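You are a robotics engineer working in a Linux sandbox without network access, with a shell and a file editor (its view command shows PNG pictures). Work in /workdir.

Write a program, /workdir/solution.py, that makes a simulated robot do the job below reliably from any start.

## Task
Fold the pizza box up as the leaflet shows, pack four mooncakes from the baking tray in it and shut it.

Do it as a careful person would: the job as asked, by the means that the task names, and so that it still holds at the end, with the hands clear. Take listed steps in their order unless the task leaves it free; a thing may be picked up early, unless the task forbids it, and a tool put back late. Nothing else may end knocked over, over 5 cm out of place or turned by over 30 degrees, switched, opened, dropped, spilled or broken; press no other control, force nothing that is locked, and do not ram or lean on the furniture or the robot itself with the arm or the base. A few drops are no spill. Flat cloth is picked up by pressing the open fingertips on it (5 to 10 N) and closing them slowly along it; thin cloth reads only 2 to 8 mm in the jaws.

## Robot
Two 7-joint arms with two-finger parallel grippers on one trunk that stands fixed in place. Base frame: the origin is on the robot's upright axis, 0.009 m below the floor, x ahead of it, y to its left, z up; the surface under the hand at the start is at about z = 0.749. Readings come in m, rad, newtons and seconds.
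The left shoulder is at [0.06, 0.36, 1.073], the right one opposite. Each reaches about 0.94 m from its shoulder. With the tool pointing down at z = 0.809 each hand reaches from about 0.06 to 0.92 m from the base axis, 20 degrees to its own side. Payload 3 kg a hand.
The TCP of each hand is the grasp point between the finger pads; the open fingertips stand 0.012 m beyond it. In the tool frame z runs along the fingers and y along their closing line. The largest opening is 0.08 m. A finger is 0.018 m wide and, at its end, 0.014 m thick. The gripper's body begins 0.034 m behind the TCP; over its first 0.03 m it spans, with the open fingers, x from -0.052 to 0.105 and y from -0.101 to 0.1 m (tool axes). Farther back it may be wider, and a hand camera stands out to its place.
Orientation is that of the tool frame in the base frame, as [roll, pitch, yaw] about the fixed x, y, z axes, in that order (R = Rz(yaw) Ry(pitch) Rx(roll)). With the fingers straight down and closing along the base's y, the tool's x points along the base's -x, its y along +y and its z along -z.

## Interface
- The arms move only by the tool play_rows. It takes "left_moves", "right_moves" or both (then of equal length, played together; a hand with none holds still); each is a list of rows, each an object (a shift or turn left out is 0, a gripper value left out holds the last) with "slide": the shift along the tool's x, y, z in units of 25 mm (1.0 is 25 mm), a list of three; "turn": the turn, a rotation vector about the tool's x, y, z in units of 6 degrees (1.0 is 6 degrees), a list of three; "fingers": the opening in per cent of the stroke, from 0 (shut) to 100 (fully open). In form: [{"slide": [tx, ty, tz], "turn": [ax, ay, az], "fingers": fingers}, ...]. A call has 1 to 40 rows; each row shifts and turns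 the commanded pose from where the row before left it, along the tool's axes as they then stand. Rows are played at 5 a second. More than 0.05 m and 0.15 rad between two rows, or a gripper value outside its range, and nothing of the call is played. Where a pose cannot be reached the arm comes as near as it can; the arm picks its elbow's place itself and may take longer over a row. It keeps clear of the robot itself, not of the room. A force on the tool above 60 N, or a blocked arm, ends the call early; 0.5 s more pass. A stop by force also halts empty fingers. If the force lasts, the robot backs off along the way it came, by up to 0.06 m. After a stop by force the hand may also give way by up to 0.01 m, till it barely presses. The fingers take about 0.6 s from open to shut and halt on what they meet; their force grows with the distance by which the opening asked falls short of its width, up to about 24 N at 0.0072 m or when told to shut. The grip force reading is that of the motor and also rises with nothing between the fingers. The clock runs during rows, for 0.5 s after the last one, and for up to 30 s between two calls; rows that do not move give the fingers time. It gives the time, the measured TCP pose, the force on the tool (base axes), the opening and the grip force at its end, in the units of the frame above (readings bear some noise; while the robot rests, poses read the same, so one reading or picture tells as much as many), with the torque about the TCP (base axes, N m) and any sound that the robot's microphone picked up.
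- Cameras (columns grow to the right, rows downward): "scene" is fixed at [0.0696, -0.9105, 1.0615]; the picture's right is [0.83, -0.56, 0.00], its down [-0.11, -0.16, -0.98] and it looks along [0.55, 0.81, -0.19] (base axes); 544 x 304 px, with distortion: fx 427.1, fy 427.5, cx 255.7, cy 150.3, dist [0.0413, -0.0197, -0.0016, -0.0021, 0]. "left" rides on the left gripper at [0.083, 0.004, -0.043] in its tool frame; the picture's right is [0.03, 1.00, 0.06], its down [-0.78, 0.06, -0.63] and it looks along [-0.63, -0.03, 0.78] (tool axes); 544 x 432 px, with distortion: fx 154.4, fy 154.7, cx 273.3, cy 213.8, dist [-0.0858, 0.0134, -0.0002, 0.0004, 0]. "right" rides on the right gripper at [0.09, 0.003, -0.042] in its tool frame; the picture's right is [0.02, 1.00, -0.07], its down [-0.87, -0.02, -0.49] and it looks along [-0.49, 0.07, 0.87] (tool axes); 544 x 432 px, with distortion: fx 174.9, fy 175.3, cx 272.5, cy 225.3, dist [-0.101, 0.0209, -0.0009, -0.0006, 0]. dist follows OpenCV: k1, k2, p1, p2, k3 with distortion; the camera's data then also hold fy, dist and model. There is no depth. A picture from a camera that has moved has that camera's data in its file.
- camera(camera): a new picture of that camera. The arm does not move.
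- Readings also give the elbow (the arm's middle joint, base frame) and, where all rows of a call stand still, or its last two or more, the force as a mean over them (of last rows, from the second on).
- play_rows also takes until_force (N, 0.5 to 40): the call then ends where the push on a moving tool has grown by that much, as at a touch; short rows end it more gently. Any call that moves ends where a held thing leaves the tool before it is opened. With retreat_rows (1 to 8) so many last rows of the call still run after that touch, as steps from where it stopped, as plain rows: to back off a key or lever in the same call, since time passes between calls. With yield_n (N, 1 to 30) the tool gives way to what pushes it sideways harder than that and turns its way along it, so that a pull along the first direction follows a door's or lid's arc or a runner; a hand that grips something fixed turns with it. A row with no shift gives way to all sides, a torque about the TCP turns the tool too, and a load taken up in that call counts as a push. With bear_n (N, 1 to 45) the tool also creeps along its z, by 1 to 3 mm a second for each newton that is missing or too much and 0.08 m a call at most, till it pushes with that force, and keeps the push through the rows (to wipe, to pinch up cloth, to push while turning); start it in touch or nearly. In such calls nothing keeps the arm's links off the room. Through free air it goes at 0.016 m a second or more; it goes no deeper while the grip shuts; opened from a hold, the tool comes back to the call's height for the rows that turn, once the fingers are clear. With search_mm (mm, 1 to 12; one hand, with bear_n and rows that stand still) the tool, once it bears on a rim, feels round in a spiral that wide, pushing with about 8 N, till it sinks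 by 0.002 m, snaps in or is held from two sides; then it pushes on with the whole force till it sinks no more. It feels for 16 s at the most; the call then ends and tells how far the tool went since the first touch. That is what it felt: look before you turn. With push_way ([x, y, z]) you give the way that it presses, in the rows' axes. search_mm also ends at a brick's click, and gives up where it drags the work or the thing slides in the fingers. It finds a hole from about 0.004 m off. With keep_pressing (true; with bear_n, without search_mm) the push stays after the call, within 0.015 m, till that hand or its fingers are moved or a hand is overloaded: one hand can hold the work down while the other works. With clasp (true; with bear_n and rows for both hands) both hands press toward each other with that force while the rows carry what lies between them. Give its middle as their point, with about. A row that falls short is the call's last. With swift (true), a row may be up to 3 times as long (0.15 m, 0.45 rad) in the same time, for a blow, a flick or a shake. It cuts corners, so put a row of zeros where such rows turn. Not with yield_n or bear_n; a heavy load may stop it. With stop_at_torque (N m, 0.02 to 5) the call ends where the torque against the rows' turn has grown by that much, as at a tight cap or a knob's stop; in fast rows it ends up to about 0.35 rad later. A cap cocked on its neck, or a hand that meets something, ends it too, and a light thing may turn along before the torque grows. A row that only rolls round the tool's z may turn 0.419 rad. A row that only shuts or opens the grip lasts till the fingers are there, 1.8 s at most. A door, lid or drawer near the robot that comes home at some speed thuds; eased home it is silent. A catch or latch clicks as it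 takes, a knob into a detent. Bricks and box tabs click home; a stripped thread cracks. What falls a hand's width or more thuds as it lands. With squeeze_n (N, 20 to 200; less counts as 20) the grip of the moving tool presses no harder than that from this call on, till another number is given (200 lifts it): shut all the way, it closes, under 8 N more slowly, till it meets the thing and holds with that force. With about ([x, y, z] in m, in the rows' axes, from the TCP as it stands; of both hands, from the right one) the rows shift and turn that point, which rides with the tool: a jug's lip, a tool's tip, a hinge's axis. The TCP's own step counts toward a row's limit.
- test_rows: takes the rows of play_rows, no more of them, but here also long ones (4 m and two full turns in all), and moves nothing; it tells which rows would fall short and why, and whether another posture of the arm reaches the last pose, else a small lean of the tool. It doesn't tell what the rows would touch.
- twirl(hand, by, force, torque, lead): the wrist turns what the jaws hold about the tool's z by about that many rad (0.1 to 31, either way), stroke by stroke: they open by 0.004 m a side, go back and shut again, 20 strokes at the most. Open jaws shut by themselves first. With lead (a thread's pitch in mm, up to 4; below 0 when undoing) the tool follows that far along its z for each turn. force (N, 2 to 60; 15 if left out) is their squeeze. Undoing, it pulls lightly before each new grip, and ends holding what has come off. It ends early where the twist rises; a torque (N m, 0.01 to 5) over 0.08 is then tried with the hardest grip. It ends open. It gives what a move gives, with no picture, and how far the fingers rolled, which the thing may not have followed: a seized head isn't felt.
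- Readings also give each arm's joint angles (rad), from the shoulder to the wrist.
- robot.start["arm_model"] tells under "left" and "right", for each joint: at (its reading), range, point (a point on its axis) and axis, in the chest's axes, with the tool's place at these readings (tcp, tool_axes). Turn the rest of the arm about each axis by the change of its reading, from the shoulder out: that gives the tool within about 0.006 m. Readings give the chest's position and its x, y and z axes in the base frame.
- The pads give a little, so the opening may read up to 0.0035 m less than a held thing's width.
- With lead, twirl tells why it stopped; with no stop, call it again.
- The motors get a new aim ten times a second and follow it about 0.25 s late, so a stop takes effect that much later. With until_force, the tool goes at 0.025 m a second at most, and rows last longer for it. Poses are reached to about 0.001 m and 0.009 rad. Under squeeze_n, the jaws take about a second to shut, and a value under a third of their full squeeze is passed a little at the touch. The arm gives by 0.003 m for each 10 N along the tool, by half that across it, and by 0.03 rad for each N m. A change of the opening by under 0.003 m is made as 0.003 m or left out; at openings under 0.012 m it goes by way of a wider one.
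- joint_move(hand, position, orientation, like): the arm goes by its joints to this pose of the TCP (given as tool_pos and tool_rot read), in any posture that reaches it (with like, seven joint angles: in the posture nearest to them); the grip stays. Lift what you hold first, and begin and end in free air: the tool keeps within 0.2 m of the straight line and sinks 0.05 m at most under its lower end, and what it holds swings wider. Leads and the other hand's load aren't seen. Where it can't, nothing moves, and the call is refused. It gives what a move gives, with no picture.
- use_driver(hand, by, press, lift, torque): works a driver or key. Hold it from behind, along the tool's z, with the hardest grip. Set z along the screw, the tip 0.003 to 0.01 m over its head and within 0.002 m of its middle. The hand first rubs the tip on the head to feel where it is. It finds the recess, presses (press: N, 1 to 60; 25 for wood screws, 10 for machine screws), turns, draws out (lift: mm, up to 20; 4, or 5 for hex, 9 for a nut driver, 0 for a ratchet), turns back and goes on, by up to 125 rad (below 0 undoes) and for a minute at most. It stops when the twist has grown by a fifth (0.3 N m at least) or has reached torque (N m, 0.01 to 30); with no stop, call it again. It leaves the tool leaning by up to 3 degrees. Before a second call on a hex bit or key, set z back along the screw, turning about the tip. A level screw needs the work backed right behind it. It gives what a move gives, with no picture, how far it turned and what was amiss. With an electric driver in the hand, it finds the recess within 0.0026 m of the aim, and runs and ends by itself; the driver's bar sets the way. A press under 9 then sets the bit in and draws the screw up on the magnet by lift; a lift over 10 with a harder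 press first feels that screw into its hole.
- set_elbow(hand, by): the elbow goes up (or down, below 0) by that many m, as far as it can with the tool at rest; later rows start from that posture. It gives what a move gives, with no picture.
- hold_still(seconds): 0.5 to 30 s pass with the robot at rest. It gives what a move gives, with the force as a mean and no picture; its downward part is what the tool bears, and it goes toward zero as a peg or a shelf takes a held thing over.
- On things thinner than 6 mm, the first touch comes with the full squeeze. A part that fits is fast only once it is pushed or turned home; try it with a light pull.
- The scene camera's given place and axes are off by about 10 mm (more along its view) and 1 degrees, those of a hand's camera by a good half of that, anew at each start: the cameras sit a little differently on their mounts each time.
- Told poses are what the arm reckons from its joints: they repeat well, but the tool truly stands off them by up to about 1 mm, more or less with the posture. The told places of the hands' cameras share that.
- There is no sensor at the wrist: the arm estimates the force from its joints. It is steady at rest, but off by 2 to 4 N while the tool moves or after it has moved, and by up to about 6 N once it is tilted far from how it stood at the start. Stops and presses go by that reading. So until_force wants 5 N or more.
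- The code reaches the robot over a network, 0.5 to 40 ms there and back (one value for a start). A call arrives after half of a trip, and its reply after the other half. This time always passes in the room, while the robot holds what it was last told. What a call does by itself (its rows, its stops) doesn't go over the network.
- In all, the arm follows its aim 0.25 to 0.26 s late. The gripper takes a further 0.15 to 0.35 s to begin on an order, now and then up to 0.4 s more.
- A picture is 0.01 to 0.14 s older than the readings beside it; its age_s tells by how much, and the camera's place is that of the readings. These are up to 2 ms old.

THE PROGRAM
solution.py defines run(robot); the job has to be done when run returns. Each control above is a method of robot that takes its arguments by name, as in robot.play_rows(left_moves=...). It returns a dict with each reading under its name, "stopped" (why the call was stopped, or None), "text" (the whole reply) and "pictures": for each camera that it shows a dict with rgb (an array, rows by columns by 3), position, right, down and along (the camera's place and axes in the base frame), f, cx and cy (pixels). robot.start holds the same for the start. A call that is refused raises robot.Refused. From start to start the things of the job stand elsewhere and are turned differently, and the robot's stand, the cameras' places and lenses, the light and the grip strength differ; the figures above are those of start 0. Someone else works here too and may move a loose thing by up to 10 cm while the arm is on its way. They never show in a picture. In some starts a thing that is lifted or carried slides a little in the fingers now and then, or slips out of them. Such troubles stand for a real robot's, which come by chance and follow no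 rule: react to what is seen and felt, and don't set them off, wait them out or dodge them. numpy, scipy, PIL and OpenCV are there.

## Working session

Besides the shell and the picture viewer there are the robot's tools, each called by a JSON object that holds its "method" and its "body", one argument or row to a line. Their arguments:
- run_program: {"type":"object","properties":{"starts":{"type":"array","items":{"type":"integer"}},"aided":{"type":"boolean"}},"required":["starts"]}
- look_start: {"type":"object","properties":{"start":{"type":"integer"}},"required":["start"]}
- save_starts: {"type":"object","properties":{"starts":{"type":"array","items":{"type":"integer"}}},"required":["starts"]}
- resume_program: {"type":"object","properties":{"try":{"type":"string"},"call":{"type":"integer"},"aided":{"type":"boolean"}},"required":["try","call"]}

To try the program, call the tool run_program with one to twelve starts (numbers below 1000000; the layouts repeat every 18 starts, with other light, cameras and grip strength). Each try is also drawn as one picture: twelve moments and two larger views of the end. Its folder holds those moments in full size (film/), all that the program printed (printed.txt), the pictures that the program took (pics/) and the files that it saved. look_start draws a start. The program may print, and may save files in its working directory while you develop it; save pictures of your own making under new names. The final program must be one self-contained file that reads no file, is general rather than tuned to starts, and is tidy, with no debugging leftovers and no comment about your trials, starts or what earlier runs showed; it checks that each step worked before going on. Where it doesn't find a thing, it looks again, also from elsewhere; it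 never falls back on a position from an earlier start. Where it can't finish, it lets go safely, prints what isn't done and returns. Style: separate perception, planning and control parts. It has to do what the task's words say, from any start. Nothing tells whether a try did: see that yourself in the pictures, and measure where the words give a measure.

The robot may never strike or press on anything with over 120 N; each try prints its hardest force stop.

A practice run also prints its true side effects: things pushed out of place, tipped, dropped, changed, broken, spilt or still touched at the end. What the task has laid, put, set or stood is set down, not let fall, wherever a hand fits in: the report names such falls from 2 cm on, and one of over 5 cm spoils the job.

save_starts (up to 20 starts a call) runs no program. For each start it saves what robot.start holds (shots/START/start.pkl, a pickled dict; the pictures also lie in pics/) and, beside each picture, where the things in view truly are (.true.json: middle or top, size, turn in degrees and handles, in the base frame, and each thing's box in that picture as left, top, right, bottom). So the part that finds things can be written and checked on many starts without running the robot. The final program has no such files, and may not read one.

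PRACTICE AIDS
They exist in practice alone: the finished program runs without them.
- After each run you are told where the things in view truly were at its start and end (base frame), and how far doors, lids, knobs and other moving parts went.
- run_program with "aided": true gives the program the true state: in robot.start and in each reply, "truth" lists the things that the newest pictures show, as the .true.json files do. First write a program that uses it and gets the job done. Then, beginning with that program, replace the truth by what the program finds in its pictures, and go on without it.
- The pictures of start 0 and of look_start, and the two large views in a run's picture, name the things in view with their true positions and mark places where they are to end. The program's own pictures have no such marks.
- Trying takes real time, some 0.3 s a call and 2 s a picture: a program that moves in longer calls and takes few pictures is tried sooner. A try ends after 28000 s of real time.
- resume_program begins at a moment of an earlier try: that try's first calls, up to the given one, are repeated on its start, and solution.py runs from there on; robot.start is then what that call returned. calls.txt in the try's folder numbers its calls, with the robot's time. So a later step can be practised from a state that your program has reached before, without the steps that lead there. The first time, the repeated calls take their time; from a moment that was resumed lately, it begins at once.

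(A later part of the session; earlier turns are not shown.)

```bash
cd /workdir && cat src/steps.py
```

```text
# ---------------------------------------------------------------------------
# Planning: the steps of the leaflet
# ---------------------------------------------------------------------------

QUARTERS = (0.25, 0.5, 0.75, 1.0)


def on_arc(angle, along):
    """Outward distance from the crease, and height, of the point `along` a raised panel's outer face."""
    return along * cos(angle) + SKIN * sin(angle), SKIN + along * sin(angle) - SKIN * cos(angle)


def about(point, motion):
    return shift(*point) @ motion @ inverse(shift(*point))


def side_hold(angle=90.0, z=0.0):
    """The right hand's grip on the far side."""
    return shift(z=z) @ about((0, HALF_WIDTH, SKIN), turn("x", angle - 90)) @ tool((53, HALF_WIDTH, 16), 0, 20, 0)


def tipped(angle):
    """The box tipped forward over its front edge."""
    return about((-88, 0, 0), turn("y", -angle))


def front_hold(angle=0.0, z=0.0):
    """The left hand's grip on the front wall."""
    return shift(z=z) @ tipped(angle) @ tool((-83, 10, 13), -90)


def lid_frame(back, lid, tip=0.0):
    """Frame at the middle of the lid's crease, with x along the lid and z to its inner side."""
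    return tipped(tip) @ shift(HALF_LENGTH, 0, SKIN) @ turn("y", -back) @ shift(WALL) @ turn("y", -lid)


def slide_blank(work, side, bearings, route):
    """Sets a shut hand loosely into two opposite notches of the flat blank and takes it along a route."""
    def nested(edges, bearing):
        pose = tool((0, 0, 0), bearing)
        corners, normals = np.moveaxis(np.multiply(edges, (1.0, side)), 1, 0)
        off = 1.5 + np.abs(normals @ pose[:2, :2]) @ (9.0, 14.0)
        return shift(*np.linalg.solve(normals, dot(corners, normals) + off)) @ pose

    left, right = (nested(edges, bearing) for edges, bearing in zip(NOTCHES, bearings))
    work.reach(LEFT, shift(z=110) @ left, 0.0)
    work.reach(RIGHT, shift(z=110) @ right, 0.0)
    work.look(HANDS)
    work.together([shift(z=7) @ left], [shift(z=7) @ right], 100)
    for hand in HANDS:
        work.feel_table(hand)
    work.together([shift(z=1.4) @ left], [shift(z=1.4) @ right], 30)
    work.carry(route)
    work.together([shift(z=15) @ left], [shift(z=15) @ right], 40)
    work.together([shift(z=130) @ left], [shift(z=130) @ right], 200)


def plan_slide(kinematics, scene, box, goal):
    """Arguments of slide_blank that bring the blank to the frame `goal`, or as far as there is room."""
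    start, z = place_of(box.frame), goal[2, 3]
    way = place_of(goal) - start
    bends = places_round(0.0, (50.0, 50.0, 0.3 * way[2]), (1, 1, 1))
    bends, parts = np.tile(bends, (3, 1)), np.repeat((1.0, 0.6, 0.3), len(bends))
    route = [frames_at(start + parts[:, None] * share * (way + 2 * (1 - share) * bends), z)
             for share in np.linspace(0.1, 1.0, 10)]
    options = []
    for side, *bearings in itertools.product((FAR, NEAR), (-130.0, -90.0, -50.0), (-130.0, -90.0, -50.0)):
        trial = Rehearsal(kinematics, scene, frames_at(start + 0 * bends, z), box)
        cost = (trial.cost(slide_blank, side, bearings, route) + 0.6 * np.sqrt(1.0 - parts)
                + 0.001 * np.abs(np.add(bearings, 90.0)).sum() + 0.0002 * np.abs(bends).sum(axis=1))
        options.append((cost.min(), side, bearings, [frames[cost.argmin()] for frames in route]))
    return min(options, key=lambda option: option[0])[1:]


def crease_sides(work):
    """Holds the far side down and levers the rest up, so that a finger gets under the near side."""
    def press(z):
        return tool((10, 108, z), 90, 8, 90, tip=(8, 0, 12))

    def lever(angle, along):
        out, z = on_arc(angle, along)
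        return tool((-10, HALF_WIDTH - out, z), 180, min(1.2 * angle, 50), -90, tip=(0, 14, 12))

    def scoop(out, z):
        return tool((-50, HALF_WIDTH - out, z), 180, 35, -90, tip=(0, -30, 12))

    def held(tilt, angle):
        y, z = HALF_WIDTH * (1 - 2 * cos(tilt)), SKIN + 2 * HALF_WIDTH * sin(tilt)
        return tool((-50, y - 28 * cos(angle), z + 28 * sin(angle)), 180, 90 - angle, -90, tip=(0, 0, 0)) @ turn("y", -10)

    work.reach(LEFT, tool((-150, -20, 190), 180), FULL_OPENING)
    work.reach(RIGHT, tool((170, 70, 170), 90), FULL_OPENING, 40.0)
    work.look(HANDS)
    work.go(RIGHT, [shift(150) @ press(100), press(20)])
    work.go(LEFT, [shift(-100, 0, 100) @ lever(0, 220), shift(z=7) @ lever(0, 220)], opening=0.0)
    work.feel_table(LEFT)
    work.go(RIGHT, [press(-9)], 40)
    work.go(LEFT, [shift(z=1) @ lever(0, along) for along in (220, 205)], 20)
    work.go(LEFT, [lever(angle, 205) for angle in np.arange(1.5, 45.1, 1.5)], 60)
    work.wait(3.0)
    work.go(LEFT, [lever(angle, 205) for angle in range(42, 16, -3)] + [lever(17, 225)], 60)
    work.go(LEFT, [scoop(232, 60), scoop(222, 9)], 100, opening=60.0)
    work.go(LEFT, [scoop(203, 9), scoop(199, 22), scoop(189, 52), held(20, 55)], 50)
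    work.pinch(LEFT, "near side")
    work.go(RIGHT, [press(10), press(70)], 60)
    work.go(LEFT, [held(tilt, 65 - tilt / 2) for tilt in (15, 10, 5, 0)], 60)
    work.expect({"near side": 63.0, "far side": 18.0})


def raise_sides(work):
    """Stands the far side up and takes hold of it, then bends the near side over until it stays up."""
    def scoop(y, z):
        return tool((50, y, z), 0, tip=(0, -30, 12))

    def push(out, z):
        return tool((-20, -HALF_WIDTH - out, z), 180, 10, 180, tip=(0, 14, 12))

    work.reach(RIGHT, scoop(125, 100), 60.0, 40.0)
    work.look([RIGHT], {"far side": 8.0, "near side": 4.0})
    start = work.box.angles["far side"]
    work.require(start > 5.0, "the far side has not been creased")
    path = [(140.0, 60.0), (140.0, max(2.0, WALL * sin(start) - 9))]
    path += [(HALF_WIDTH + on_arc(angle, WALL - 2.5 * cos(angle))[0], max(2.0, WALL * sin(angle) - 9))
             for angle in np.linspace(start, 80.0, 9)]
    work.go(RIGHT, [scoop(*point) for point in path[:2]], 100)
    work.go(RIGHT, [scoop(*point) for point in path[2:]], 50)
    work.grip(RIGHT, 24.0)
    work.go(RIGHT, [side_hold(z=23), side_hold()], 60)
    work.pinch(RIGHT, "far side")
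    work.grip(LEFT, 50.0)
    work.go(RIGHT, [side_hold(z=-2)], 40)
    work.by(LEFT, (0, -25, 8), 100)
    work.by(LEFT, (0, -10, 35), 100)
    work.go(LEFT, [push(58, 65), push(54, 12)], opening=0.0)
    work.go(LEFT, [push(40, 16), push(23, 32)] + [push(*on_arc(angle, 37)) for angle in (90, 110, 125, 135, 146)], 60)
    work.wait(6.0)
    work.go(LEFT, [push(*on_arc(angle, 37)) for angle in (135, 120, 100)] + [push(30, 35)], 80)
    work.expect({"near side": 84.0, "far side": 90.0})


def fold_front_ears(work):
    def finger(side, wall, angle, lean):
        up = np.array([0.0, side * cos(wall), sin(wall)])
        inward = np.array([0.0, -side * sin(wall), cos(wall)])
        along = np.array([-cos(angle), 0.0, 0.0]) + sin(angle) * inward
        facing = np.array([sin(angle), cos(angle) * inward[1], 0.0])
        facing /= np.linalg.norm(facing)
        spot = np.array([-EAR_ROOT, side * HALF_WIDTH, SKIN - 4.0]) + 22.0 * up + 38.0 * along
        return tool(spot - facing * (SKIN + np.abs(facing) @ (9.0, 14.0, 0.0)), 180, lean, 180)

    work.go(LEFT, [tool((-60, -135, 90), 180, 10, 180), tool((-150, -50, 130), 180, 10, 180)], opening=FULL_OPENING)
    work.look([LEFT], {"near side": 10.0, "near front ear": 10.0, "near back ear": 10.0})
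    work.require(work.box.angles["near side"] > 60.0, "the near side does not stay up")
    for side, wall, lean, y in ((NEAR, min(work.box.angles["near side"], 78.0), 10, -130), (FAR, 90.0, 15, 110)):
        work.go(LEFT, [tool((-120, y, z), 180, lean, 180) for z in (80, 24)], opening=0.0)
        work.go(LEFT, [finger(side, wall, angle, lean) for angle in range(min(5, 10 * side), 141, 15)], 60)
        work.wait(2.0)
        work.go(LEFT, [finger(side, wall, angle, lean) for angle in (120, 100, 80, 60)], 100)
        work.by(LEFT, (0, 0, 60))
    work.expect({"near front ear": 76.0, "far front ear": 76.0})


def raise_front(work):
    """Lifts the box by its far side to get a finger under the front wall's end, and bends that wall up."""
    def lifted(height):
        return shift(z=height) @ about((0, HALF_WIDTH, 0), turn("x", np.degrees(np.arcsin(0.45 * height / HALF_WIDTH))))

    def scoop(x, z):
        return lifted(47) @ tool((x, 40, z), -90, 35, 180, tip=(0, 25, 12))

    def held(front, inner):
        angles, lengths = np.array([front, (front + inner) / 2, inner]), (WALL, WALL_TOP, 26.0)
        point = (-HALF_LENGTH - cos(angles) @ lengths, 40, SKIN + sin(angles) @ lengths)
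        return tool(point, -90, 90 - inner, 180, tip=(0, 0, 0))

    work.go(LEFT, [tool((-190, 60, 130), 180, 15, 180)])
    work.go(RIGHT, [side_hold(80, 10), side_hold(68, 47)], 60)
    work.reach(LEFT, scoop(-205, 70), 50.0)
    work.go(LEFT, [scoop(-205, -14)])
    work.go(LEFT, [scoop(-180, -14), scoop(-177, 0), lifted(47) @ held(12, 55)], 40)
    work.pinch(LEFT, "front wall")
    work.together([lifted(47 - 47 * t) @ held(12 + 28 * t, 55 + 7 * t) for t in QUARTERS],
                  [side_hold(68, 47 - 49 * t) for t in QUARTERS], 40)
    work.grip(LEFT, 16.0)
    work.pinch(LEFT, "front wall")
    work.go(LEFT, [held(40 + 50 * t, 62 + 30 * t) for t in QUARTERS], 40)
    work.go(RIGHT, [side_hold(z=-2)], 40)
    work.go(LEFT, [held(90 - 45 * t, 90 - 30 * t) for t in QUARTERS], 60)
    work.grip(LEFT, 44.0)
    work.go(LEFT, [held(45, 60) @ shift(z=-60)], 100)
    work.expect({"front": 41.0, "top": 5.0, "inner": 8.0, "near side": 74.0, "near front ear": 70.0, "far front ear": 85.0})


def lock_front(work):
    """Rolls the inner wall over the ears and rocks it until its tabs snap into the floor."""
    def knuckle(x, z, lean=35.0):
        return tool((x - HALF_LENGTH, 10, z + SKIN), -90, lean, 180, tip=(0, -36, 12))

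    def astride(x, z, lean=0.0):
        return tool((x, 10, z), -90, lean, 180)

    work.go(LEFT, [knuckle(-98, 99)], 100, opening=44.0)
    work.look([LEFT], {"front": 10.0, "top": 6.0, "inner": 4.0, "near side": 8.0})
    work.require(work.box.angles["front"] > 25.0, "the front wall does not stay up")
    work.go(LEFT, [knuckle(-98, 99), knuckle(-88, 58)], 100)
    work.go(LEFT, [knuckle(-92 * cos(angle), 92 * sin(angle)) for angle in (45, 60, 75, 90)], 60)
    work.go(LEFT, [knuckle(along * sin(angle) - SKIN * cos(angle), WALL + along * cos(angle) + SKIN * sin(angle), lean)
                   for angle, along, lean in ((20, 45, 30), (45, 47, 20), (65, 48, 8), (78, 49, 0))], 30)
    work.go(LEFT, [astride(-69, 56), astride(-69, 38), astride(-72, 32)], 15)
    work.go(LEFT, [astride(-75, 30)], 20, opening=28.0)
    work.go(LEFT, [astride(-76, 20), astride(-78, 10), astride(-82, 10)], 15)
    work.pinch(LEFT, "front wall", (7.0, 26.0))
    for lean in (-4, -8, -12, -14):
        leans = (0, 5, 9, 0, lean, 0) if work.opening[LEFT] > 12.5 else (0, lean, 0)
        work.go(LEFT, [astride(-82, 12 + 0.3 * max(each, 0), each) for each in leans], 20, spin=8.0)
        work.pinch(LEFT, "front wall", (7.0, 26.0))
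        if work.clicks() >= 2:
            break
    work.require(work.clicks() >= 2, "the tabs did not click home")
    work.go(LEFT, [front_hold(z=-2)], 20)
    work.expect({"front": 90.0, "top": 81.0, "inner": 99.0, "near side": 90.0, "near front ear": 90.0, "far front ear": 90.0})
    work.grip(RIGHT, 30.0)
    work.by(RIGHT, (10, 0, 55))


def fold_back_ear(work, side):
    """Turns a back ear in with one finger, then squeezes it against its side so that it stays square."""
    def finger(angle, z=28.0):
        off = SKIN + 9 * abs(sin(angle)) + 7 * abs(cos(angle))
        point = (EAR_ROOT + 32 * cos(angle) + off * sin(angle), side * (HALF_WIDTH - 32 * sin(angle) + off * cos(angle)), z)
        return about(point, turn("x", min(side, 0) * (90 - angle) / 9)) @ tool(point, 0, 25, 0, tip=(0, side * 27, 12))

    def astride(x, opening, z=28.0):
        return tool((x, side * (HALF_WIDTH + SKIN - opening / 2), z), 0, 25, 0)

    work.reach(RIGHT, tool((170, 30, 120), 0, 20, 0), FULL_OPENING)
    work.look([RIGHT], {SIDE_NAME[side] + " back ear": 10.0})
    start = min(work.box.angles[SIDE_NAME[side] + " back ear"], 0.0) - 15.0
    work.go(RIGHT, [finger(start, 65), finger(start)], opening=40.0)
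    work.go(RIGHT, [finger(angle) for angle in range(-15, 91, 15)] + [astride(60, 32)], 80)
    work.go(RIGHT, [astride(60, 17)], 15, opening=17.0)
    work.wait(1.5)
    work.go(RIGHT, [astride(60, 32)], 15, opening=40.0)
    work.go(RIGHT, [astride(95, 32), astride(95, 32, 65)], 100)
    work.expect({SIDE_NAME[side] + " back ear": 88.0})


def wing_hold(side, angle, slant=5.0, back=0.0):
    """The right hand on a wing's free corner, in the lid's frame."""
    return (shift(134 + back, side * LID_HALF_WIDTH) @ turn("x", side * angle) @ shift(y=side * 27)
            @ turn("x", side * (slant - 90)) @ tool((0, 0, 0), 0, 50, 0, tip=(0, 0, 0)))


def bend_held_wing(work, side, lid):
    work.go(RIGHT, [lid @ wing_hold(side, angle) for angle in (45, 60, 75, 90, 100)], 60)
    work.go(RIGHT, [lid @ wing_hold(side, angle, 0) for angle in (90, 70, 50)], 60)
    work.grip(RIGHT, 60.0)
    work.go(RIGHT, [lid @ wing_hold(side, 50, 0, 70), shift(z=20) @ lid @ wing_hold(side, 90, 0, 100)], 120)
    work.expect({SIDE_NAME[side] + " wing": 51.0})


def crease_back(work):
    """Tips the box forward to get hold of the far wing, stands the back wall up by it, and bends that wing in."""
    hanging = lid_frame(-2, -1, 25)
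    work.reach(RIGHT, tool((370, 40, 240), 0, 25, 0), 70.0)
    work.go(LEFT, [front_hold(5, 4), front_hold(12, 4), front_hold(25)], 60)
    work.go(RIGHT, [hanging @ wing_hold(FAR, 0, 45, 60)])
    work.go(RIGHT, [hanging @ wing_hold(FAR, 0, 45)], 60)
    work.pinch(RIGHT, "far wing")
    work.together([front_hold(25 - 25 * t, -2 * t) for t in QUARTERS],
                  [lid_frame(45 * t, 0, 25 - 25 * t) @ wing_hold(FAR, 35) for t in QUARTERS], 60)
    work.go(RIGHT, [lid_frame(back, 5) @ wing_hold(FAR, 62 - 0.6 * back) for back in (55, 65, 75, 85, 90)], 60)
    work.wait(1.0)
    work.go(RIGHT, [lid_frame(back, 3) @ wing_hold(FAR, 62 - 0.6 * back) for back in (80, 70, 60, 45)], 60)
    bend_held_wing(work, FAR, lid_frame(40, 2))
    work.expect({"back": 31.0})


def look_at_lid(work, spread):
    work.reach(RIGHT, tool((390, 50, 260), 0, 20, 0), FULL_OPENING)
    work.look([RIGHT], {"back": 10.0, "lid": 4.0, **spread})
    return work.box.angles["back"], work.box.angles["lid"]


def crease_near_wing(work):
    lid = lid_frame(*look_at_lid(work, {"far wing": 15.0}))
    work.require(work.box.angles["back"] > 14.0, "the back wall does not stay up")
    work.go(RIGHT, [lid @ wing_hold(NEAR, 90, 0, 110), lid @ wing_hold(NEAR, 0, 45, 70)], opening=70.0)
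    work.go(RIGHT, [lid @ wing_hold(NEAR, 0, 45)], 60)
    work.pinch(RIGHT, "near wing")
    bend_held_wing(work, NEAR, lid)


def crease_flap(work):
    def held(angle, slant, back=0.0):
        return shift(LID_LENGTH) @ turn("y", -angle) @ tool((26, 0, 0), -90, 90 - slant, 0, tip=(0, 0, back))

    back, hinge = look_at_lid(work, {"far wing": 8.0, "near wing": 15.0})
    lid = lid_frame(back, hinge)
    work.go(RIGHT, [lid @ held(0, 25, 90), lid @ held(0, 25, 45)], opening=60.0)
    work.go(RIGHT, [lid @ held(0, 25)], 60)
    work.pinch(RIGHT, "flap")
    work.go(RIGHT, [lid_frame(back - 12 * t, hinge) @ held(20 + 85 * t, 5) for t in (0,) + QUARTERS], 60)
    work.go(RIGHT, [lid_frame(back - 12 * t, hinge) @ held(52 + 53 * t, 5 * t) for t in (0.5, 0)], 60)
    work.grip(RIGHT, 50.0)
    work.go(RIGHT, [lid @ held(52, 0, 70)], 100)
    work.expect({"flap": 52.0})


def lay_lid_down(work):
    back, _ = look_at_lid(work, {"flap": 15.0})
    work.reach(RIGHT, lid_frame(back + 25, 0) @ tool((115, 0, SKIN), 0, 20, 0), 0.0)
    work.go(RIGHT, [lid_frame(angle, 0) @ tool((120, 0, SKIN), 0, angle / 2, 0) for angle in np.linspace(back, 0, 4)], 100)
    work.wait(5.0)
    work.by(RIGHT, (0, 0, 110))
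    work.expect({"back": 1.0, "lid": 0.0})


def square_wing(work, side, angle=164.0):
    """With one finger on the lid, swings the other against a wing and holds it folded over to `angle`."""
    def compass(out, z, sink=5.0):
        lean = np.degrees(np.arcsin((z - CARD) / 94.0))
        span = 94.0 * cos(lean)
        swing = np.degrees(np.arctan2(9.0, span) + np.arcsin((LID_HALF_WIDTH + out - 28.0) / np.hypot(span, 9.0)))
        return tool((LID_ROOT + 30, side * 28, CARD - sink), side * (swing - 90), lean + 0.3 * max(sink, 0.0),
                    180 + side * swing, tip=(0, side * 54, 12))

    over = [(18, 27), (5, 31), on_arc(105, 31), on_arc(120, 31), on_arc(135, 32), on_arc(150, 33), on_arc(angle, 33)]
    work.reach(RIGHT, compass(36, 17, -110), FULL_OPENING)
    work.look([RIGHT], {"back": 4.0, "far wing": 8.0, "near wing": 8.0})
    work.go(RIGHT, [compass(36, 17, -5)], 100)
    work.go(RIGHT, [compass(36, 17)], 30)
    work.go(RIGHT, [compass(*point) for point in [(29, 20)] + over], 40, spin=20.0)
    work.wait(8.0)
    work.go(RIGHT, [compass(*point) for point in over[-2::-1]], 60, spin=30.0)
    work.go(RIGHT, [compass(18, 27, -100)], 100)
    work.expect({SIDE_NAME[side] + " wing": 93.0})
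    work.look([RIGHT], {"back": 4.0, "far wing": 8.0, "near wing": 8.0})


def behind_lid(back, lid, along, lean, camera=0.0, tip=0.0, gap=0.0, corner=0.0):
    """The right hand with a fingertip's edge against the lid's outer face; it rolls about a point of that edge."""
    return tool(apply(lid_frame(back, lid, tip), (along, 0, -SKIN - gap)), camera, lean, 0, tip=(-9, corner, 12))


def raise_lid(work):
    """Tips the box forward to get the fingers under the lid, and stands the back wall up for good."""
    under = behind_lid(-3, 0, 140, 75, tip=25, gap=12)
    work.go(RIGHT, [tool((300, 0, 150), 0, 20, 0)], opening=0.0)
    work.reach(RIGHT, shift(130, 0, 10) @ under)
    work.go(LEFT, [front_hold(5, 3), front_hold(15, 3), front_hold(25)], 60)
    work.go(RIGHT, [shift(60, 0, 10) @ under, under], 80)
    work.together([front_hold(25 - 25 * t, -2 * t) for t in QUARTERS],
                  [behind_lid(50 * t, 0, 140, 75 - 15 * t, tip=25 - 25 * t) for t in QUARTERS], 60)
    work.go(RIGHT, [behind_lid(back, lid, 140, 60) for back, lid in ((60, 1), (70, 2), (80, 3), (90, 8))], 80)
    work.wait(6.0)
    work.go(RIGHT, [behind_lid(back, 0, 140, 65) for back in (80, 70, 60, 50, 40, 30)], 80)
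    work.by(RIGHT, (100, 0, 40))
    work.expect({"back": 40.0, "lid": 0.0})
    work.require(look_at_lid(work, {})[0] > 25.0, "the back wall does not stay up")


CAKE_GRIP = 9.5
SLOTS = ((30.0, 30.0), (30.0, -30.0), (-30.0, 30.0), (-30.0, -30.0))


def slot_bearing(slot):
    """Bearing with which the fingers pass between the cakes beside a slot."""
    return 180.0 + 45.0 * np.sign(slot[0] * slot[1])


def cake_hold(slot, z):
    return tool((*slot, z), slot_bearing(slot))


def look_inside(work):
    work.reach(LEFT, tool((10, 0, 150), 180), FULL_OPENING)
    work.look([LEFT], {"back": 6.0})


def visit_slots(work):
    look_inside(work)
    for slot in SLOTS:
        work.reach(LEFT, cake_hold(slot, CARD + CAKE_GRIP), 56.0)


def choose_grip(arm, scene, cakes, wanted):
    """The left hand's pose on that one of the wanted cakes where arm and fingers have most room."""
    poses = np.array([tool(foot + (0.0, 0.0, CAKE_GRIP), bearing) for foot in wanted for bearing in range(40, 231, 10)])
    joints, miss = arm.solve(poses, SWIVEL[LEFT])
    middles, radii = arm.balls(joints)
    others = np.abs(apply(inverse(poses), cakes.feet)[..., :2])
    gaps = np.linalg.norm((np.abs(others - (0.0, cakes.radius + 12.5)) - (9.0, 8.0)).clip(0), axis=2) - cakes.radius
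    gaps[others.max(axis=2) < 1.0] = np.inf
    rooms = np.array([(arm.margin(joints) - miss) / 16.0, (scene.clearance(middles) - radii).min(axis=1) / 25.0,
                      gaps.min(axis=1) / 12.0])
    return poses[(((1.0 - rooms).clip(0) ** 2).sum(axis=0) + 0.0005 * np.abs(yaw_of(poses) % 360 - 160)).argmin()]


def shut_lid(work):
    """The left hand stops the box and tucks the flap in while the right one brings the lid down."""
    def stop(x, z, lean=65.0):
        return tool((x, 0, z), 0, lean, 180, tip=(9, 0, 12))

    def span(lid, x=0.0, z=40.0):
        slope = 90.0 - lid
        lean = slope + np.degrees(np.arcsin((SKIN + (WALL + SKIN - z) * cos(slope) - SKIN * sin(slope)) / FULL_OPENING))
        return tool((HALF_LENGTH + SKIN + x, -9, z), -90, lean, 0, tip=(0, -40, 12))

    def on_flap(angle):
        x, _, z = apply(lid_frame(90, 70) @ shift(LID_LENGTH) @ turn("y", -angle), (26, 0, -SKIN))
        return stop(x, z, 55)

    work.reach(LEFT, stop(-110, 120), 70.0)
    back = look_at_lid(work, {})[0] - 9.0
    work.go(LEFT, [stop(-100, 46)])
    work.go(LEFT, [stop(-88, 46)], 30)
    work.go(RIGHT, [behind_lid(back, 0, along, 63, corner=54) for along in (250, 145)])
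    work.go(RIGHT, [behind_lid(*stage, corner=54) for stage in (
        (50, 0, 145, 63), (55, 0, 145, 65, -30), (60, 0, 145, 67, -60), (65, 0, 145, 70, -90), (77, 1, 140, 70, -90),
        (88, 4, 120, 70, -90), (90, 10, 102, 66, -90), (90, 20, 92, 60, -90), (90, 28, 88, 56, -90))], 80)
    work.go(RIGHT, [span(36, 8, 45), span(45, 3), span(55), span(62), span(70)], 60)
    work.go(LEFT, [stop(-118, 46), stop(-115, 85, 55), stop(-100, 98, 55)], 60)
    work.go(LEFT, [on_flap(angle) for angle in (60, 80, 100, 112)], 30)
    work.together([stop(-72, 70, 55)], [span(79.5)], 20)
    work.go(LEFT, [stop(-100, 75, 55)], 30)
    work.go(RIGHT, [span(85), span(92)], 30)
    work.wait(8.0)
    work.go(RIGHT, [span(86), span(84, 8), span(84, 10, 100)], 30)
    work.expect({"back": 88.0, "lid": 93.0, "flap": 86.0, "near wing": 92.0, "far wing": 92.0})
```

```bash
cd /workdir && cat src/control.py
```

```text
# ---------------------------------------------------------------------------
# Control
# ---------------------------------------------------------------------------

ROWS_A_SECOND, ROWS_A_CALL = 5.0, 40


class Arms:
    """Plays paths of tool poses in the base frame and keeps the latest readings."""

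    def __init__(self, robot, kinematics):
        self.robot = robot
        self.kinematics = kinematics
        self.reading = robot.start
        self.aim = {hand: self.pose(hand) for hand in HANDS}
        self.holding = dict.fromkeys(HANDS, False)
        self.clicks = 0

    def pose(self, hand):
        pose = shift(*np.multiply(self.reading[hand + "_tool_pos"], 1000.0))
        pose[:3, :3] = Rotation.from_euler("xyz", self.reading[hand + "_tool_rot"]).as_matrix()
        return pose

    def joints(self, hand):
        return np.array(self.reading[hand + "_joint angles"], float)

    def opening(self, hand):
        return 1000.0 * self.reading[hand + "_gripper_width"]

    def squeeze(self, hand):
        return self.reading[hand + "_finger_force"]

    def lag(self, hand):
        """How far the tool is held off its aim."""
        return self.pose(hand)[:3, 3] - self.aim[hand][:3, 3]

    def settle(self, hand):
        """Takes the pose of a free hand as its aim, if the two have come apart."""
        if np.linalg.norm(self.lag(hand)) > 2.2:
            self.aim[hand] = self.pose(hand)

    def _note(self, reply):
        self.reading = reply
        self.clicks += reply["text"].count("click")

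    def _rows(self, hand, poses):
        return [{"slide": (apply(inverse(a), b[:3, 3]) / 25.0).tolist(), "turn": (rotation_between(a, b) / 6.0).tolist()}
                for a, b in zip([self.aim[hand]] + poses, poses)]

    def move(self, paths, speed=200.0, spin=40.0, opening=None, **options):
        """Moves the hands along {hand: [poses]} at `speed` mm/s and `spin` degrees/s at most."""
        steps = cut_paths(self.aim, paths, speed / ROWS_A_SECOND, spin / ROWS_A_SECOND)
        while any(steps.values()):
            rows = {hand + "_moves": self._rows(hand, poses[:ROWS_A_CALL]) for hand, poses in steps.items()}
            if opening is not None:
                for moves in rows.values():
                    moves[0]["fingers"] = 100.0 * opening / FULL_OPENING
            self._note(self.robot.play_rows(**rows, **options))
            short = self.reading["stopped"] or ("out of reach" in self.reading["text"] and "out of reach")
            for hand, poses in steps.items():
                self.aim[hand] = self.pose(hand) if short else poses[:ROWS_A_CALL][-1]
            brushed = short and re.search(r"row (\d+) \((\w+) hand\): the held thing left", short)
            if short and (not brushed or self.holding[brushed[2]]):
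                raise Stopped("a move ended early (%s)" % short)
            steps = {hand: poses[int(brushed[1]) if brushed else ROWS_A_CALL:] for hand, poses in steps.items()}

    def grip(self, hand, opening, holding=False):
        self._note(self.robot.play_rows(**{hand + "_moves": [{"fingers": 100.0 * opening / FULL_OPENING}, {}, {}]}))
        self.holding[hand] = holding
        if self.reading["stopped"]:
            self.aim[hand] = self.pose(hand)

    def wait(self, seconds):
        self._note(self.robot.hold_still(seconds=seconds))

    def reach(self, hand, pose, opening=None, swivel=None):
        """Goes straight to a pose, rolling the wrist the way its range allows, and takes the planned posture."""
        arm, start = self.kinematics[hand], self.aim[hand]
        posture, _ = arm.solve(pose, swivel or SWIVEL[hand])
        roll = wrap(yaw_of(inverse(start) @ pose))
        needed = -arm.side * np.degrees(posture[6] - self.joints(hand)[6])
        roll += 360.0 * round((needed - roll) / 360.0)
        self.move({hand: [blend(start, pose @ turn("z", -roll), share) @ turn("z", share * roll)
                          for share in (1 / 3, 2 / 3, 1.0)]}, opening=opening)
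        if np.abs(posture - self.joints(hand)).max() > 0.12:
            with contextlib.suppress(self.robot.Refused):
                self._note(self.robot.joint_move(
                    hand=hand, position=(pose[:3, 3] / 1000.0).tolist(), like=posture.tolist(),
                    orientation=Rotation.from_matrix(pose[:3, :3]).as_euler("xyz").tolist()))

    def feel_down(self, hand, depth):
        """Lowers a hand until it touches, and gives the height of its tips there."""
        try:
            self.move({hand: [shift(z=-depth) @ self.aim[hand]]}, 15.0, until_force=7.0)
        except Stopped:
            self.move({hand: [shift(z=-2.5) @ self.aim[hand]]}, 15.0)
            if self.lag(hand)[2] > 1.3:
                return apply(self.pose(hand), TIP)[2]
        raise Failed("nothing was felt where the table should be")


class Eyes:
    """Takes the hands' pictures and keeps what has been learnt about the cameras' mounts."""

    def __init__(self, arms, pictures):
        self.arms = arms
        self.mounts = {hand: inverse(arms.pose(hand)) @ camera_pose(pictures[hand]) for hand in HANDS}
        self.corrections = {hand: np.zeros(6) for hand in HANDS}

    def view(self, hand, picture=None):
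        arms, other = self.arms, RIGHT if hand == LEFT else LEFT
        hiding = [shape for each in HANDS for shape in gripper_shapes(arms.pose(each), arms.opening(each))]
        hiding += [middle + 1.15 * radius * BALL for middle, radius in zip(*arms.kinematics[other].balls(arms.joints(other)))]
        return View(picture or arms.robot.camera(camera=hand)["pictures"][hand], self.corrections[hand], hiding)

    def look_at(self, hand, target, bearing, slant, distance):
        self.arms.reach(hand, looking(self.mounts[hand], target, bearing, slant, distance), FULL_OPENING)
        return self.view(hand)


class Bench(Work):
    """Carries the steps out with the robot."""

    def __init__(self, arms, eyes, box):
        super().__init__(box, {hand: inverse(box.frame) @ arms.aim[hand] for hand in HANDS})
        self.arms, self.eyes = arms, eyes
        self.slip = {}
        self.level = dict.fromkeys(HANDS, 0.0)

    def _in_base(self, hand, pose):
        return self.box.frame @ shift(z=self.level[hand]) @ pose @ self.slip.get(hand, np.eye(4))

    def believe(self, box):
        """Takes a new measure of the box; a hand that holds it goes on holding it where it does."""
        self.box = box
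        for hand, aim in self.arms.aim.items():
            if hand in self.slip:
                self.slip[hand] = self.slip[hand] @ inverse(self._in_base(hand, self.last[hand])) @ aim
            else:
                self.last[hand] = inverse(self._in_base(hand, np.eye(4))) @ aim

    def play(self, paths, speed, spin=40.0, opening=None):
        self.arms.move({hand: [self._in_base(hand, pose) for pose in path] for hand, path in paths.items()},
                       speed, spin, opening)
        super().play(paths, speed, spin, opening)

    def reach(self, hand, pose, opening=None, swivel=None):
        self.arms.reach(hand, self._in_base(hand, pose), opening, swivel)
        super().reach(hand, pose, opening)

    def carry(self, route):
        paths = {hand: [frame @ inverse(self.box.frame) @ self.arms.aim[hand] for frame in route] for hand in HANDS}
        self.arms.move(paths, 60.0, 15.0)
        self.box = Box(route[-1], self.box.angles)

    def grip(self, hand, opening):
        self.arms.grip(hand, opening)
        self.last[hand] = self.last[hand] @ self.slip.pop(hand, np.eye(4))
        super().grip(hand, opening)

    def pinch(self, hand, part, thickness=(1.5, 5.0)):
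        self.arms.grip(hand, 0.0, holding=True)
        self.slip.setdefault(hand, np.eye(4))
        self.opening[hand] = self.arms.opening(hand)
        self.require(thickness[0] < self.opening[hand] < thickness[1], "the fingers missed the " + part)

    def wait(self, seconds):
        self.arms.wait(seconds)

    def feel_table(self, hand):
        self.level[hand] = self.arms.feel_down(hand, 14.0) - self.box.frame[2, 3]
        self.require(abs(self.level[hand]) < 2.4, "the fingers came down on the blank")
        self.go(hand, [self.last[hand]], 30)

    def clicks(self):
        return self.arms.clicks

    def look(self, hands, spread=()):
        views = [self.eyes.view(hand) for hand in hands]
        for hand in hands:
            self.arms.settle(hand)
        play = 1.0 if self.slip else 3.0
        narrow = {"x": play, "y": play, "yaw": play / 2, **dict(spread)}
        box, _, share = fit_outline(views, self.box, narrow)
        if share < 0.6:
            for hand in hands:
                self.by(hand, (0, 0, 60))
                views.append(self.eyes.view(hand))
                self.by(hand, (0, 0, -60))
            wide = {name: 3.0 * size for name, size in narrow.items()}
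            if not self.slip:
                wide.update(x=50.0, y=50.0, yaw=12.0)
            box, _, share = fit_outline(views, search_box(views, self.box, wide), narrow)
        self.require(share > 0.45, "the box does not look as it should")
        self.believe(box)

    def require(self, condition, problem):
        if not condition:
            raise Failed(problem)


class Packer:
    """Takes the cakes into the box with the left hand."""

    def __init__(self, work, scene):
        self.work, self.scene, self.arms, self.eyes = work, scene, work.arms, work.eyes
        self.table = work.box.frame[2, 3]
        self.size = ()
        self.gap = None

    def _in_box(self, point):
        return np.abs(apply(inverse(self.work.box.frame), point)[:2]).max() < HALF_WIDTH

    def _foot(self, middle):
        point = np.array([*middle, self.table])
        in_tray = np.all(np.abs(apply(inverse(self.scene.tray), point)[:2]) < TRAY_HALF)
        return point + (0.0, 0.0, TRAY_FLOOR * in_tray + CARD * self._in_box(point))

    def _see(self, views, spread=()):
        """The cakes that the views show, or None."""
        feet = [self._foot(middle) for middle, score in search_cakes(views[:1], self.table) if score > 0.4]
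        spread = {**{(axis, number): 5.0 for axis in "xy" for number in range(len(feet))}, **dict(spread)}
        return fit_outline(views, Cakes(feet, *self.size), spread)[0] if feet else None

    def _loose(self, cakes):
        return [foot for foot in (cakes.feet if cakes else ()) if not self._in_box(foot)]

    def packed(self):
        """Places, in the box's frame, of the cakes that lie in it."""
        work = self.work
        look_inside(work)
        cakes = self._see([self.eyes.view(LEFT)])
        return [apply(inverse(work.box.frame), foot)[:2] for foot in (cakes.feet if cakes else ()) if self._in_box(foot)]

    def find(self):
        """Looks for cakes outside the box: on the tray first, then on the way from it to the box."""
        tray, box = self.scene.tray[:3, 3], apply(self.work.box.frame, (-120, 0, 0))
        for share, bearing in ((0.0, 180), (0.5, 150), (1.0, 110), (0.0, 120)):
            views = [self.eyes.look_at(LEFT, tray + share * (box - tray), bearing, 10, 230)]
            cakes = self._see(views)
            if self._loose(cakes) and not self.size:
                middle = np.mean(self._loose(cakes), axis=0)
                views += [self.eyes.look_at(LEFT, middle, *sight) for sight in ((200, 30, 170), (110, 20, 160))]
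                cakes = self._see(views, {"radius": 2.0, "height": 2.0})
                self.size, self.gap = (cakes.radius, cakes.height), 2 * cakes.radius - 3.0
            if self._loose(cakes):
                return cakes
        raise Failed("no further cake was found")

    def approach(self, cakes):
        """Comes over a cake until it lies still under the fingers; gives the pose that grips it."""
        for _ in range(5):
            pose = choose_grip(self.arms.kinematics[LEFT], self.scene, cakes, self._loose(cakes))
            self.arms.reach(LEFT, shift(z=36) @ pose, 2 * cakes.radius + 11.0)
            cakes = self._see([self.eyes.view(LEFT)])
            for foot in self._loose(cakes):
                off = (foot - pose[:3, 3])[:2]
                if np.linalg.norm(off) < 5.0:
                    return shift(*off) @ pose
            self.arms.move({LEFT: [shift(z=100) @ pose]})
            cakes = self.find()
        raise Failed("no cake lay where it had been seen")

    def take(self, pose):
        """Grips a cake no harder than needed: the gap is narrowed from try to try until the fingers feel it."""
        arms = self.arms
        arms.move({LEFT: [shift(z=20) @ pose, pose]}, 60.0)
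        for _ in range(4):
            arms.grip(LEFT, arms.opening(LEFT) - round(arms.opening(LEFT) - self.gap) + 0.35, holding=True)
            if arms.squeeze(LEFT) > 1.3:
                return
            arms.grip(LEFT, self.gap + 11.0)
            self.gap -= 1.0
        self.gap += 4.0
        raise Stopped("the fingers did not feel the cake")

    def put(self, slot):
        work = self.work
        hold = cake_hold(slot, 0.0)
        outside = shift(-140.0 - slot[0]) @ hold
        self.arms.move({LEFT: [shift(z=36) @ self.arms.aim[LEFT]]}, 80.0)
        work.reach(LEFT, shift(z=48) @ outside)
        work.go(LEFT, [shift(z=70) @ outside, shift(z=70) @ hold], 150)
        work.go(LEFT, [cake_hold(slot, CARD + CAKE_GRIP)], 60)

    def let_go(self):
        arms = self.arms
        arms.grip(LEFT, self.gap + 10.0)
        arms.move({LEFT: [shift(z=self.table + 100.0 - arms.aim[LEFT][2, 3]) @ arms.aim[LEFT]]}, 100.0)

    def pack(self):
        for _ in range(2 * len(SLOTS) + 1):
            packed = self.packed()
            if len(packed) == len(SLOTS):
                return
            slot = max(SLOTS, key=lambda slot: min([np.linalg.norm(place - slot) for place in packed] + [54.0]))
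            pose = self.approach(self.find())
            with contextlib.suppress(Stopped):
                self.take(pose)
                self.put(slot)
            self.let_go()
        raise Failed("not all cakes have come into the box")
```

```bash
cd /workdir && cat src/planning.py
```

```text
# ---------------------------------------------------------------------------
# Planning: the arms, and where on the table a step has room
# ---------------------------------------------------------------------------

FOREARM = ((290, 0, 57), (230, 0, 55), (180, 50, 42), (140, 78, 30), (110, 84, 30), (80, 88, 32),
           (50, 92, 34), (0, 80, 52), (0, 35, 52), (0, 0, 50))
HAND = np.array([(0, 0, -245, 48), (0, 0, -210, 48), (0, 0, -175, 48), (0, 0, -135, 46), (60, 0, -125, 28),
                 (-35, 0, -60, 22), (-35, 0, -85, 22), (55, 0, -65, 15), (88, 0, -50, 20)]
                + [(0, y, z, radius) for y in (-78, -39, 0, 39, 78) for z, radius in ((-57, 24), (-90, 27))], float)
BALL = np.array([(cos(a) * cos(b), sin(a) * cos(b), sin(b)) for a in range(0, 360, 40) for b in (-65, -22, 22, 65)])
SWIVEL = {LEFT: 20.0, RIGHT: 35.0}
ELBOW_RANGE = (0.7, 2.95)
FULL_OPENING = 80.0


def dot(a, b):
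    return (a * b).sum(axis=-1)


class Kinematics:
    """One arm's joints, from the model that the robot tells.  Takes single postures or many at once."""

    def __init__(self, start, hand):
        model = start["arm_model"][hand]
        chest = shift(*np.multiply(start["chest position"], 1000.0))
        chest[:3, :3] = np.transpose(start["chest axes"])
        self.side = 1.0 if hand == LEFT else -1.0
        self.home = np.array(model["at"])
        self.limits = np.array(model["range"])
        self.limits[3] = ELBOW_RANGE
        self.points = apply(chest, np.multiply(model["point"], 1000.0))
        self.axes = np.array(model["axis"]) @ chest[:3, :3].T
        self.tool = chest @ shift(*np.multiply(model["tcp"], 1000.0))
        self.tool[:3, :3] = chest[:3, :3] @ np.transpose(model["tool_axes"])
        self.twists = np.zeros((7, 4, 4))
        self.twists[:, :3, :3] = np.cross(np.eye(3), self.axes[:, None])
        self.twists[:, :3, 3] = np.cross(self.points, self.axes)

    def forward(self, joints):
        """Tool pose, and a point on and the direction of each joint's axis."""
        pose, points, axes = np.eye(4), [], []
        for k, twist in enumerate(self.twists):
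            angle = (joints[..., k] - self.home[k])[..., None, None]
            pose = pose @ (np.eye(4) + np.sin(angle) * twist + (1 - np.cos(angle)) * (twist @ twist))
            points.append(pose[..., :3, :3] @ self.points[k] + pose[..., :3, 3])
            axes.append(pose[..., :3, :3] @ self.axes[k])
        return pose @ self.tool, np.array(points), np.array(axes)

    def swivel(self, points):
        """Angle by which the elbow is swung outward about the line from shoulder to wrist."""
        line = points[4] - points[0]
        line /= np.linalg.norm(line, axis=-1, keepdims=True)
        outward = np.cross((0.0, 0.0, 1.0), line)
        elbow = points[3] - points[0]
        return np.degrees(np.arctan2(self.side * dot(elbow, outward), dot(elbow, np.cross(line, outward))))

    def _guess(self, pose, swivel):
        reach = pose[..., :3, 3] - 207.0 * pose[..., :3, 2] - self.points[0]
        bearing = np.degrees(np.arctan2(reach[..., 1], reach[..., 0]))
        roll = wrap(self.side * (yaw_of(pose) - bearing) - 135.0) - 45.0
        return np.radians(np.stack(np.broadcast_arrays(
            -self.side * bearing - swivel, 10.0 + 0.7 * swivel, swivel, 115.0, -0.5 * swivel, 50.0, roll), axis=-1))

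    def solve(self, pose, swivel=None, seed=None):
        """Joint angles for a tool pose, and by how many mm they miss it.

        Without a swivel the joints move as little as they can from `seed`.
        """
        joints = self._guess(pose, swivel) if seed is None else np.array(seed, float)
        step = np.zeros(7)
        for _ in range(4 if swivel is None else 17):
            joints += step / np.maximum(1.0, 2.0 * np.abs(step).max(axis=-1, keepdims=True))
            now, points, axes = self.forward(joints)
            twist = Rotation.from_matrix(pose[..., :3, :3] @ np.swapaxes(now[..., :3, :3], -1, -2)).as_rotvec()
            miss = [(pose - now)[..., :3, 3] / 1000.0, twist]
            columns = [np.cross(axes, now[..., :3, 3] - points) / 1000.0, axes]
            if swivel is not None:
                side = self.side * np.cross(points[3] - points[0], points[4] - points[0])
                side *= (np.linalg.norm(points[4] - points[0], axis=-1) / dot(side, side))[..., None]
                swing = dot(np.cross(axes, points[3] - points), side)[..., None]
                swing[3:] = 0.0
                miss.append(0.3 * np.radians(swivel - self.swivel(points))[..., None])
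                columns.append(0.3 * swing)
            miss, slopes = np.concatenate(miss, axis=-1), np.moveaxis(np.concatenate(columns, axis=-1), 0, -2)
            step = np.linalg.solve(slopes @ np.swapaxes(slopes, -1, -2) + 1e-5 * np.eye(7),
                                   slopes @ miss[..., None])[..., 0]
        if seed is None:
            middle = self.limits[6].mean()
            joints[..., 6] = middle + np.radians(wrap(np.degrees(joints[..., 6] - middle)))
        return joints, 1000.0 * np.abs(miss).max(axis=-1)

    def margin(self, joints):
        """Least distance of a joint from its ends."""
        return np.degrees(np.minimum(joints - self.limits[:, 0], self.limits[:, 1] - joints).min(axis=-1))

    def balls(self, joints):
        """Middles and radii of balls that fill the arm and its hand."""
        pose, points, axes = self.forward(joints)
        shoulder, upper, elbow, wrist = points[[0, 2, 3, 4]]
        along, inward = -self.side * axes[4], -self.side * axes[5]
        arm = [(shoulder + share * (upper - shoulder), 60.0) for share in (0.4, 0.6, 0.8)]
        arm += [(elbow + offset * axes[3], 56.0) for offset in (-58.0, 0.0, 58.0)]
        arm += [(wrist - back * along + offset * inward, radius) for back, offset, radius in FOREARM]
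        middles, radii = zip(*arm)
        return (np.concatenate([np.stack(middles, axis=-2), apply(pose, HAND[:, :3])], axis=-2),
                np.r_[radii, HAND[:, 3]])


def gripper_shapes(pose, opening):
    """Convex parts of a gripper: its fingers and its body."""
    parts = [[(x, side * (opening / 2 + y), z) for z, half, thick in ((14, 11, 16), (-5, 12, 17), (-34, 14, 32))
              for x in (-half, half) for y in (-2, thick)] for side in (1, -1)]
    parts += [[(x, y + dy, z) for x in (-32, 32) for dy in (0, 51) for z in (-33, -60)] for y in range(-102, 102, 51)]
    return [apply(pose, part) for part in parts]


def looking(mount, target, bearing, slant, distance):
    """Tool pose that shows `target` to the camera at `mount`, from `bearing` and `slant` off the vertical."""
    sight = mount[:3, 2] - 0.15 * mount[:3, 1]
    lean = slant - np.degrees(np.arctan2(-sight[0], sight[2]))
    return tool(target, bearing, lean, bearing, tip=mount[:3, 3] + distance * sight / np.linalg.norm(sight))


class Scene:
    """What stands round the box: the table's edges, the leaflet and the baking tray."""

    def __init__(self, edges, leaflet, tray):
        self.edges, self.leaflet, self.tray = edges, leaflet, tray

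    def clearance(self, points):
        """Distance of points from the leaflet and from the tray with its cakes; below 0 inside them."""
        sheet = LEAFLET_HEIGHT / cos(LEAFLET_LEAN) / 2
        distances = []
        for pose, half in ((self.leaflet @ turn("y", LEAFLET_LEAN) @ shift(100, 0, sheet), (100, LEAFLET_HALF, sheet)),
                           (self.leaflet @ shift(100), (100, LEAFLET_HALF, 0.0)),
                           (self.tray @ shift(z=-100), (TRAY_HALF[0] + 5, TRAY_HALF[1] + 5, 100 + CAKE_TOP))):
            beyond = np.abs(apply(inverse(pose), points)) - half
            distances.append(np.linalg.norm(beyond.clip(0), axis=-1) + beyond.max(axis=-1).clip(None, 0))
        return np.min(distances, axis=0)

    def inland(self, points):
        """Distance of points from the table's edges; below 0 where they overhang."""
        return np.min([apply(inverse(edge), points)[..., 0] for edge in self.edges], axis=0)


class Work:
    """The words in which the steps are written.  Poses are given in the box's frame."""

    def __init__(self, box, last=(), opening=()):
        self.box = box
        self.last = dict(last)
        self.opening = {LEFT: FULL_OPENING, RIGHT: FULL_OPENING, **dict(opening)}

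    def play(self, paths, speed, spin=40.0, opening=None):
        """Moves the hands along {hand: [poses]}."""
        for hand, path in paths.items():
            self.last[hand] = path[-1]
            if opening is not None:
                self.opening[hand] = opening

    def go(self, hand, poses, speed=200.0, **options):
        self.play({hand: poses}, speed, **options)

    def together(self, left, right, speed):
        self.play({LEFT: left, RIGHT: right}, speed)

    def by(self, hand, step, speed=200.0):
        self.go(hand, [shift(*step) @ self.last[hand]], speed)

    def reach(self, hand, pose, opening=None, swivel=None):
        """Goes through free air, rolling the wrist and swinging the elbow as needed."""
        Work.play(self, {hand: [pose]}, 0.0, opening=opening)

    def carry(self, route):
        """Takes the box, with both hands as they stand to it, through a row of frames."""

    def grip(self, hand, opening):
        self.opening[hand] = opening

    def pinch(self, hand, part, thickness=(1.5, 5.0)):
        """Shuts the fingers on a part of the box and makes sure that they hold it."""
        self.opening[hand] = thickness[1]

    def wait(self, seconds):
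        """Gives a crease the time to set."""

    def feel_table(self, hand):
        """Learns how high the table is under a hand that hovers just over it."""

    def clicks(self):
        """How many clicks have been heard."""
        return 2

    def expect(self, angles):
        self.box = Box(self.box.frame, {**self.box.angles, **angles})

    def look(self, hands, spread=()):
        """Measures the box's place, and whatever else `spread` names."""

    def require(self, condition, problem):
        """Ends the step unless the condition holds."""


class Rehearsal(Work):
    """Goes through steps in thought for many places of the box at once and notes how tight they get."""

    ROOM = {"joints": 16.0, "arms": 35.0, "trunk": 40.0, "things": 25.0, "box": 15.0, "edge": 40.0}

    def __init__(self, kinematics, scene, frames, box, last=(), opening=()):
        super().__init__(box, (), opening)
        self.kinematics, self.scene, self.frames = kinematics, scene, frames
        self.joints, self.balls = {}, {}
        self.room, self.lack = dict.fromkeys(self.ROOM, np.inf), 0.0
        for hand, pose in dict(last).items():
            self.reach(hand, pose)

    def _note(self, kind, room):
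        self.room[kind] = np.minimum(self.room[kind], room.reshape(len(self.frames), -1).min(axis=1))

    def _settle(self, weight):
        for kind, wanted in self.ROOM.items():
            self.lack = self.lack + weight * np.clip(1.0 - self.room[kind] / wanted, 0.0, None) ** 2
            self.room[kind] = np.inf

    def _stand(self, hand, pose, swivel=None):
        arm = self.kinematics[hand]
        self.joints[hand], miss = arm.solve(self.frames @ pose, swivel, None if swivel else self.joints[hand])
        middles, radii = self.balls[hand] = arm.balls(self.joints[hand])
        tips = apply(self.frames @ pose, [(0.0, side * (self.opening[hand] / 2 + 7), 3.0) for side in (1, -1)])
        self._note("joints", arm.margin(self.joints[hand]) - miss)
        self._note("trunk", np.linalg.norm(middles[:, 3:, :2], axis=2) - radii[3:] - 70.0)
        self._note("things", self.scene.clearance(middles) - radii)
        self._note("things", self.scene.clearance(tips) - 12.0)

    def _compare_arms(self):
        if len(self.balls) == 2:
            (a, radii_a), (b, radii_b) = self.balls.values()
            squares = dot(a, a)[:, :, None] + dot(b, b)[:, None] - 2 * a @ np.swapaxes(b, 1, 2)
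            self._note("arms", np.sqrt(np.abs(squares)) - radii_a[:, None] - radii_b)

    def play(self, paths, speed, spin=40.0, opening=None):
        steps = cut_paths(self.last, paths, 60.0, 25.0)
        super().play(paths, speed, opening=opening)
        for poses in zip(*steps.values()):
            for hand, pose in zip(steps, poses):
                self._stand(hand, pose)
            self._compare_arms()

    def reach(self, hand, pose, opening=None, swivel=None):
        super().reach(hand, pose, opening)
        self._stand(hand, pose, swivel or SWIVEL[hand])
        self._compare_arms()

    def expect(self, angles):
        super().expect(angles)
        outline = apply(self.frames, Box(np.eye(4), self.box.angles).carry(*Box.marks[:2])[::5])
        self._note("box", self.scene.clearance(outline))
        self._note("edge", self.scene.inland(apply(self.frames, np.r_[outline_of("floor", 0), [(LID_END, -30, 0)]])))

    def carry(self, route):
        self._settle(1.0)
        for self.frames in route:
            for hand, pose in self.last.items():
                self._stand(hand, pose)
            self._compare_arms()
            self.expect({})
            self._settle(0.35)

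    def cost(self, step, *arguments):
        """How badly a step lacks room; 0 where it has plenty, 1 or more where something would touch."""
        self.lack = 0.0
        self.expect({})
        step(self, *arguments)
        self._settle(1.0)
        return self.lack


def frames_at(places, z):
    return np.array([flat_pose(x, y, z, yaw) for x, y, yaw in places])


def place_of(frame):
    return np.array([frame[0, 3], frame[1, 3], wrap(yaw_of(frame) + 90.0) - 90.0])


def places_round(middle, steps, counts):
    spans = [step * np.arange(-count, count + 1) for step, count in zip(steps, counts)]
    return middle + np.stack(np.meshgrid(*spans), axis=-1).reshape(-1, 3)


def choose_place(kinematics, scene, work, steps, held):
    """The frame, near the present one if possible, in which the box leaves most room for the steps."""
    here, z = place_of(work.box.frame), work.box.frame[2, 3]

    def best(places):
        travel = np.linalg.norm((places - here) * (1.0, 1.0, 3.0), axis=1)
        cost = 0.1 * (travel > 0) + 0.0004 * travel + (travel / 900.0) ** 2
        if held:
            route = [frames_at(here + share * (places - here), z) for share in (0.35, 0.7, 1.0)]
            trial = Rehearsal(kinematics, scene, route[0], work.box, work.last, work.opening)
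            cost += trial.cost(Rehearsal.carry, route)
        else:
            trial = Rehearsal(kinematics, scene, frames_at(places, z), work.box)
        return places[(cost + sum(trial.cost(*step) for step in steps)).argmin()]

    rough = best(places_round(here if held else (530.0, -150.0, -90.0), (24.0, 44.0, 8.0), (4, 4, 4)))
    return frames_at([best(places_round(rough, (7.0, 12.0, 2.5), (3, 3, 3)))], z)[0]


def cut_paths(start, paths, length, angle):
    """Cuts {hand: [poses]} into steps no longer than `length` and `angle`, equally many for each hand."""
    steps = {hand: [] for hand in paths}
    last = start
    for k in range(max(len(path) for path in paths.values())):
        goal = {hand: path[min(k, len(path) - 1)] for hand, path in paths.items()}
        count = 1 + int(max(max(np.linalg.norm(goal[hand][:3, 3] - last[hand][:3, 3]) / length,
                                np.linalg.norm(rotation_between(last[hand], goal[hand])) / angle) for hand in paths))
        for hand in paths:
            steps[hand] += [blend(last[hand], goal[hand], (i + 1) / count) for i in range(count)]
        last = goal
    return steps
```

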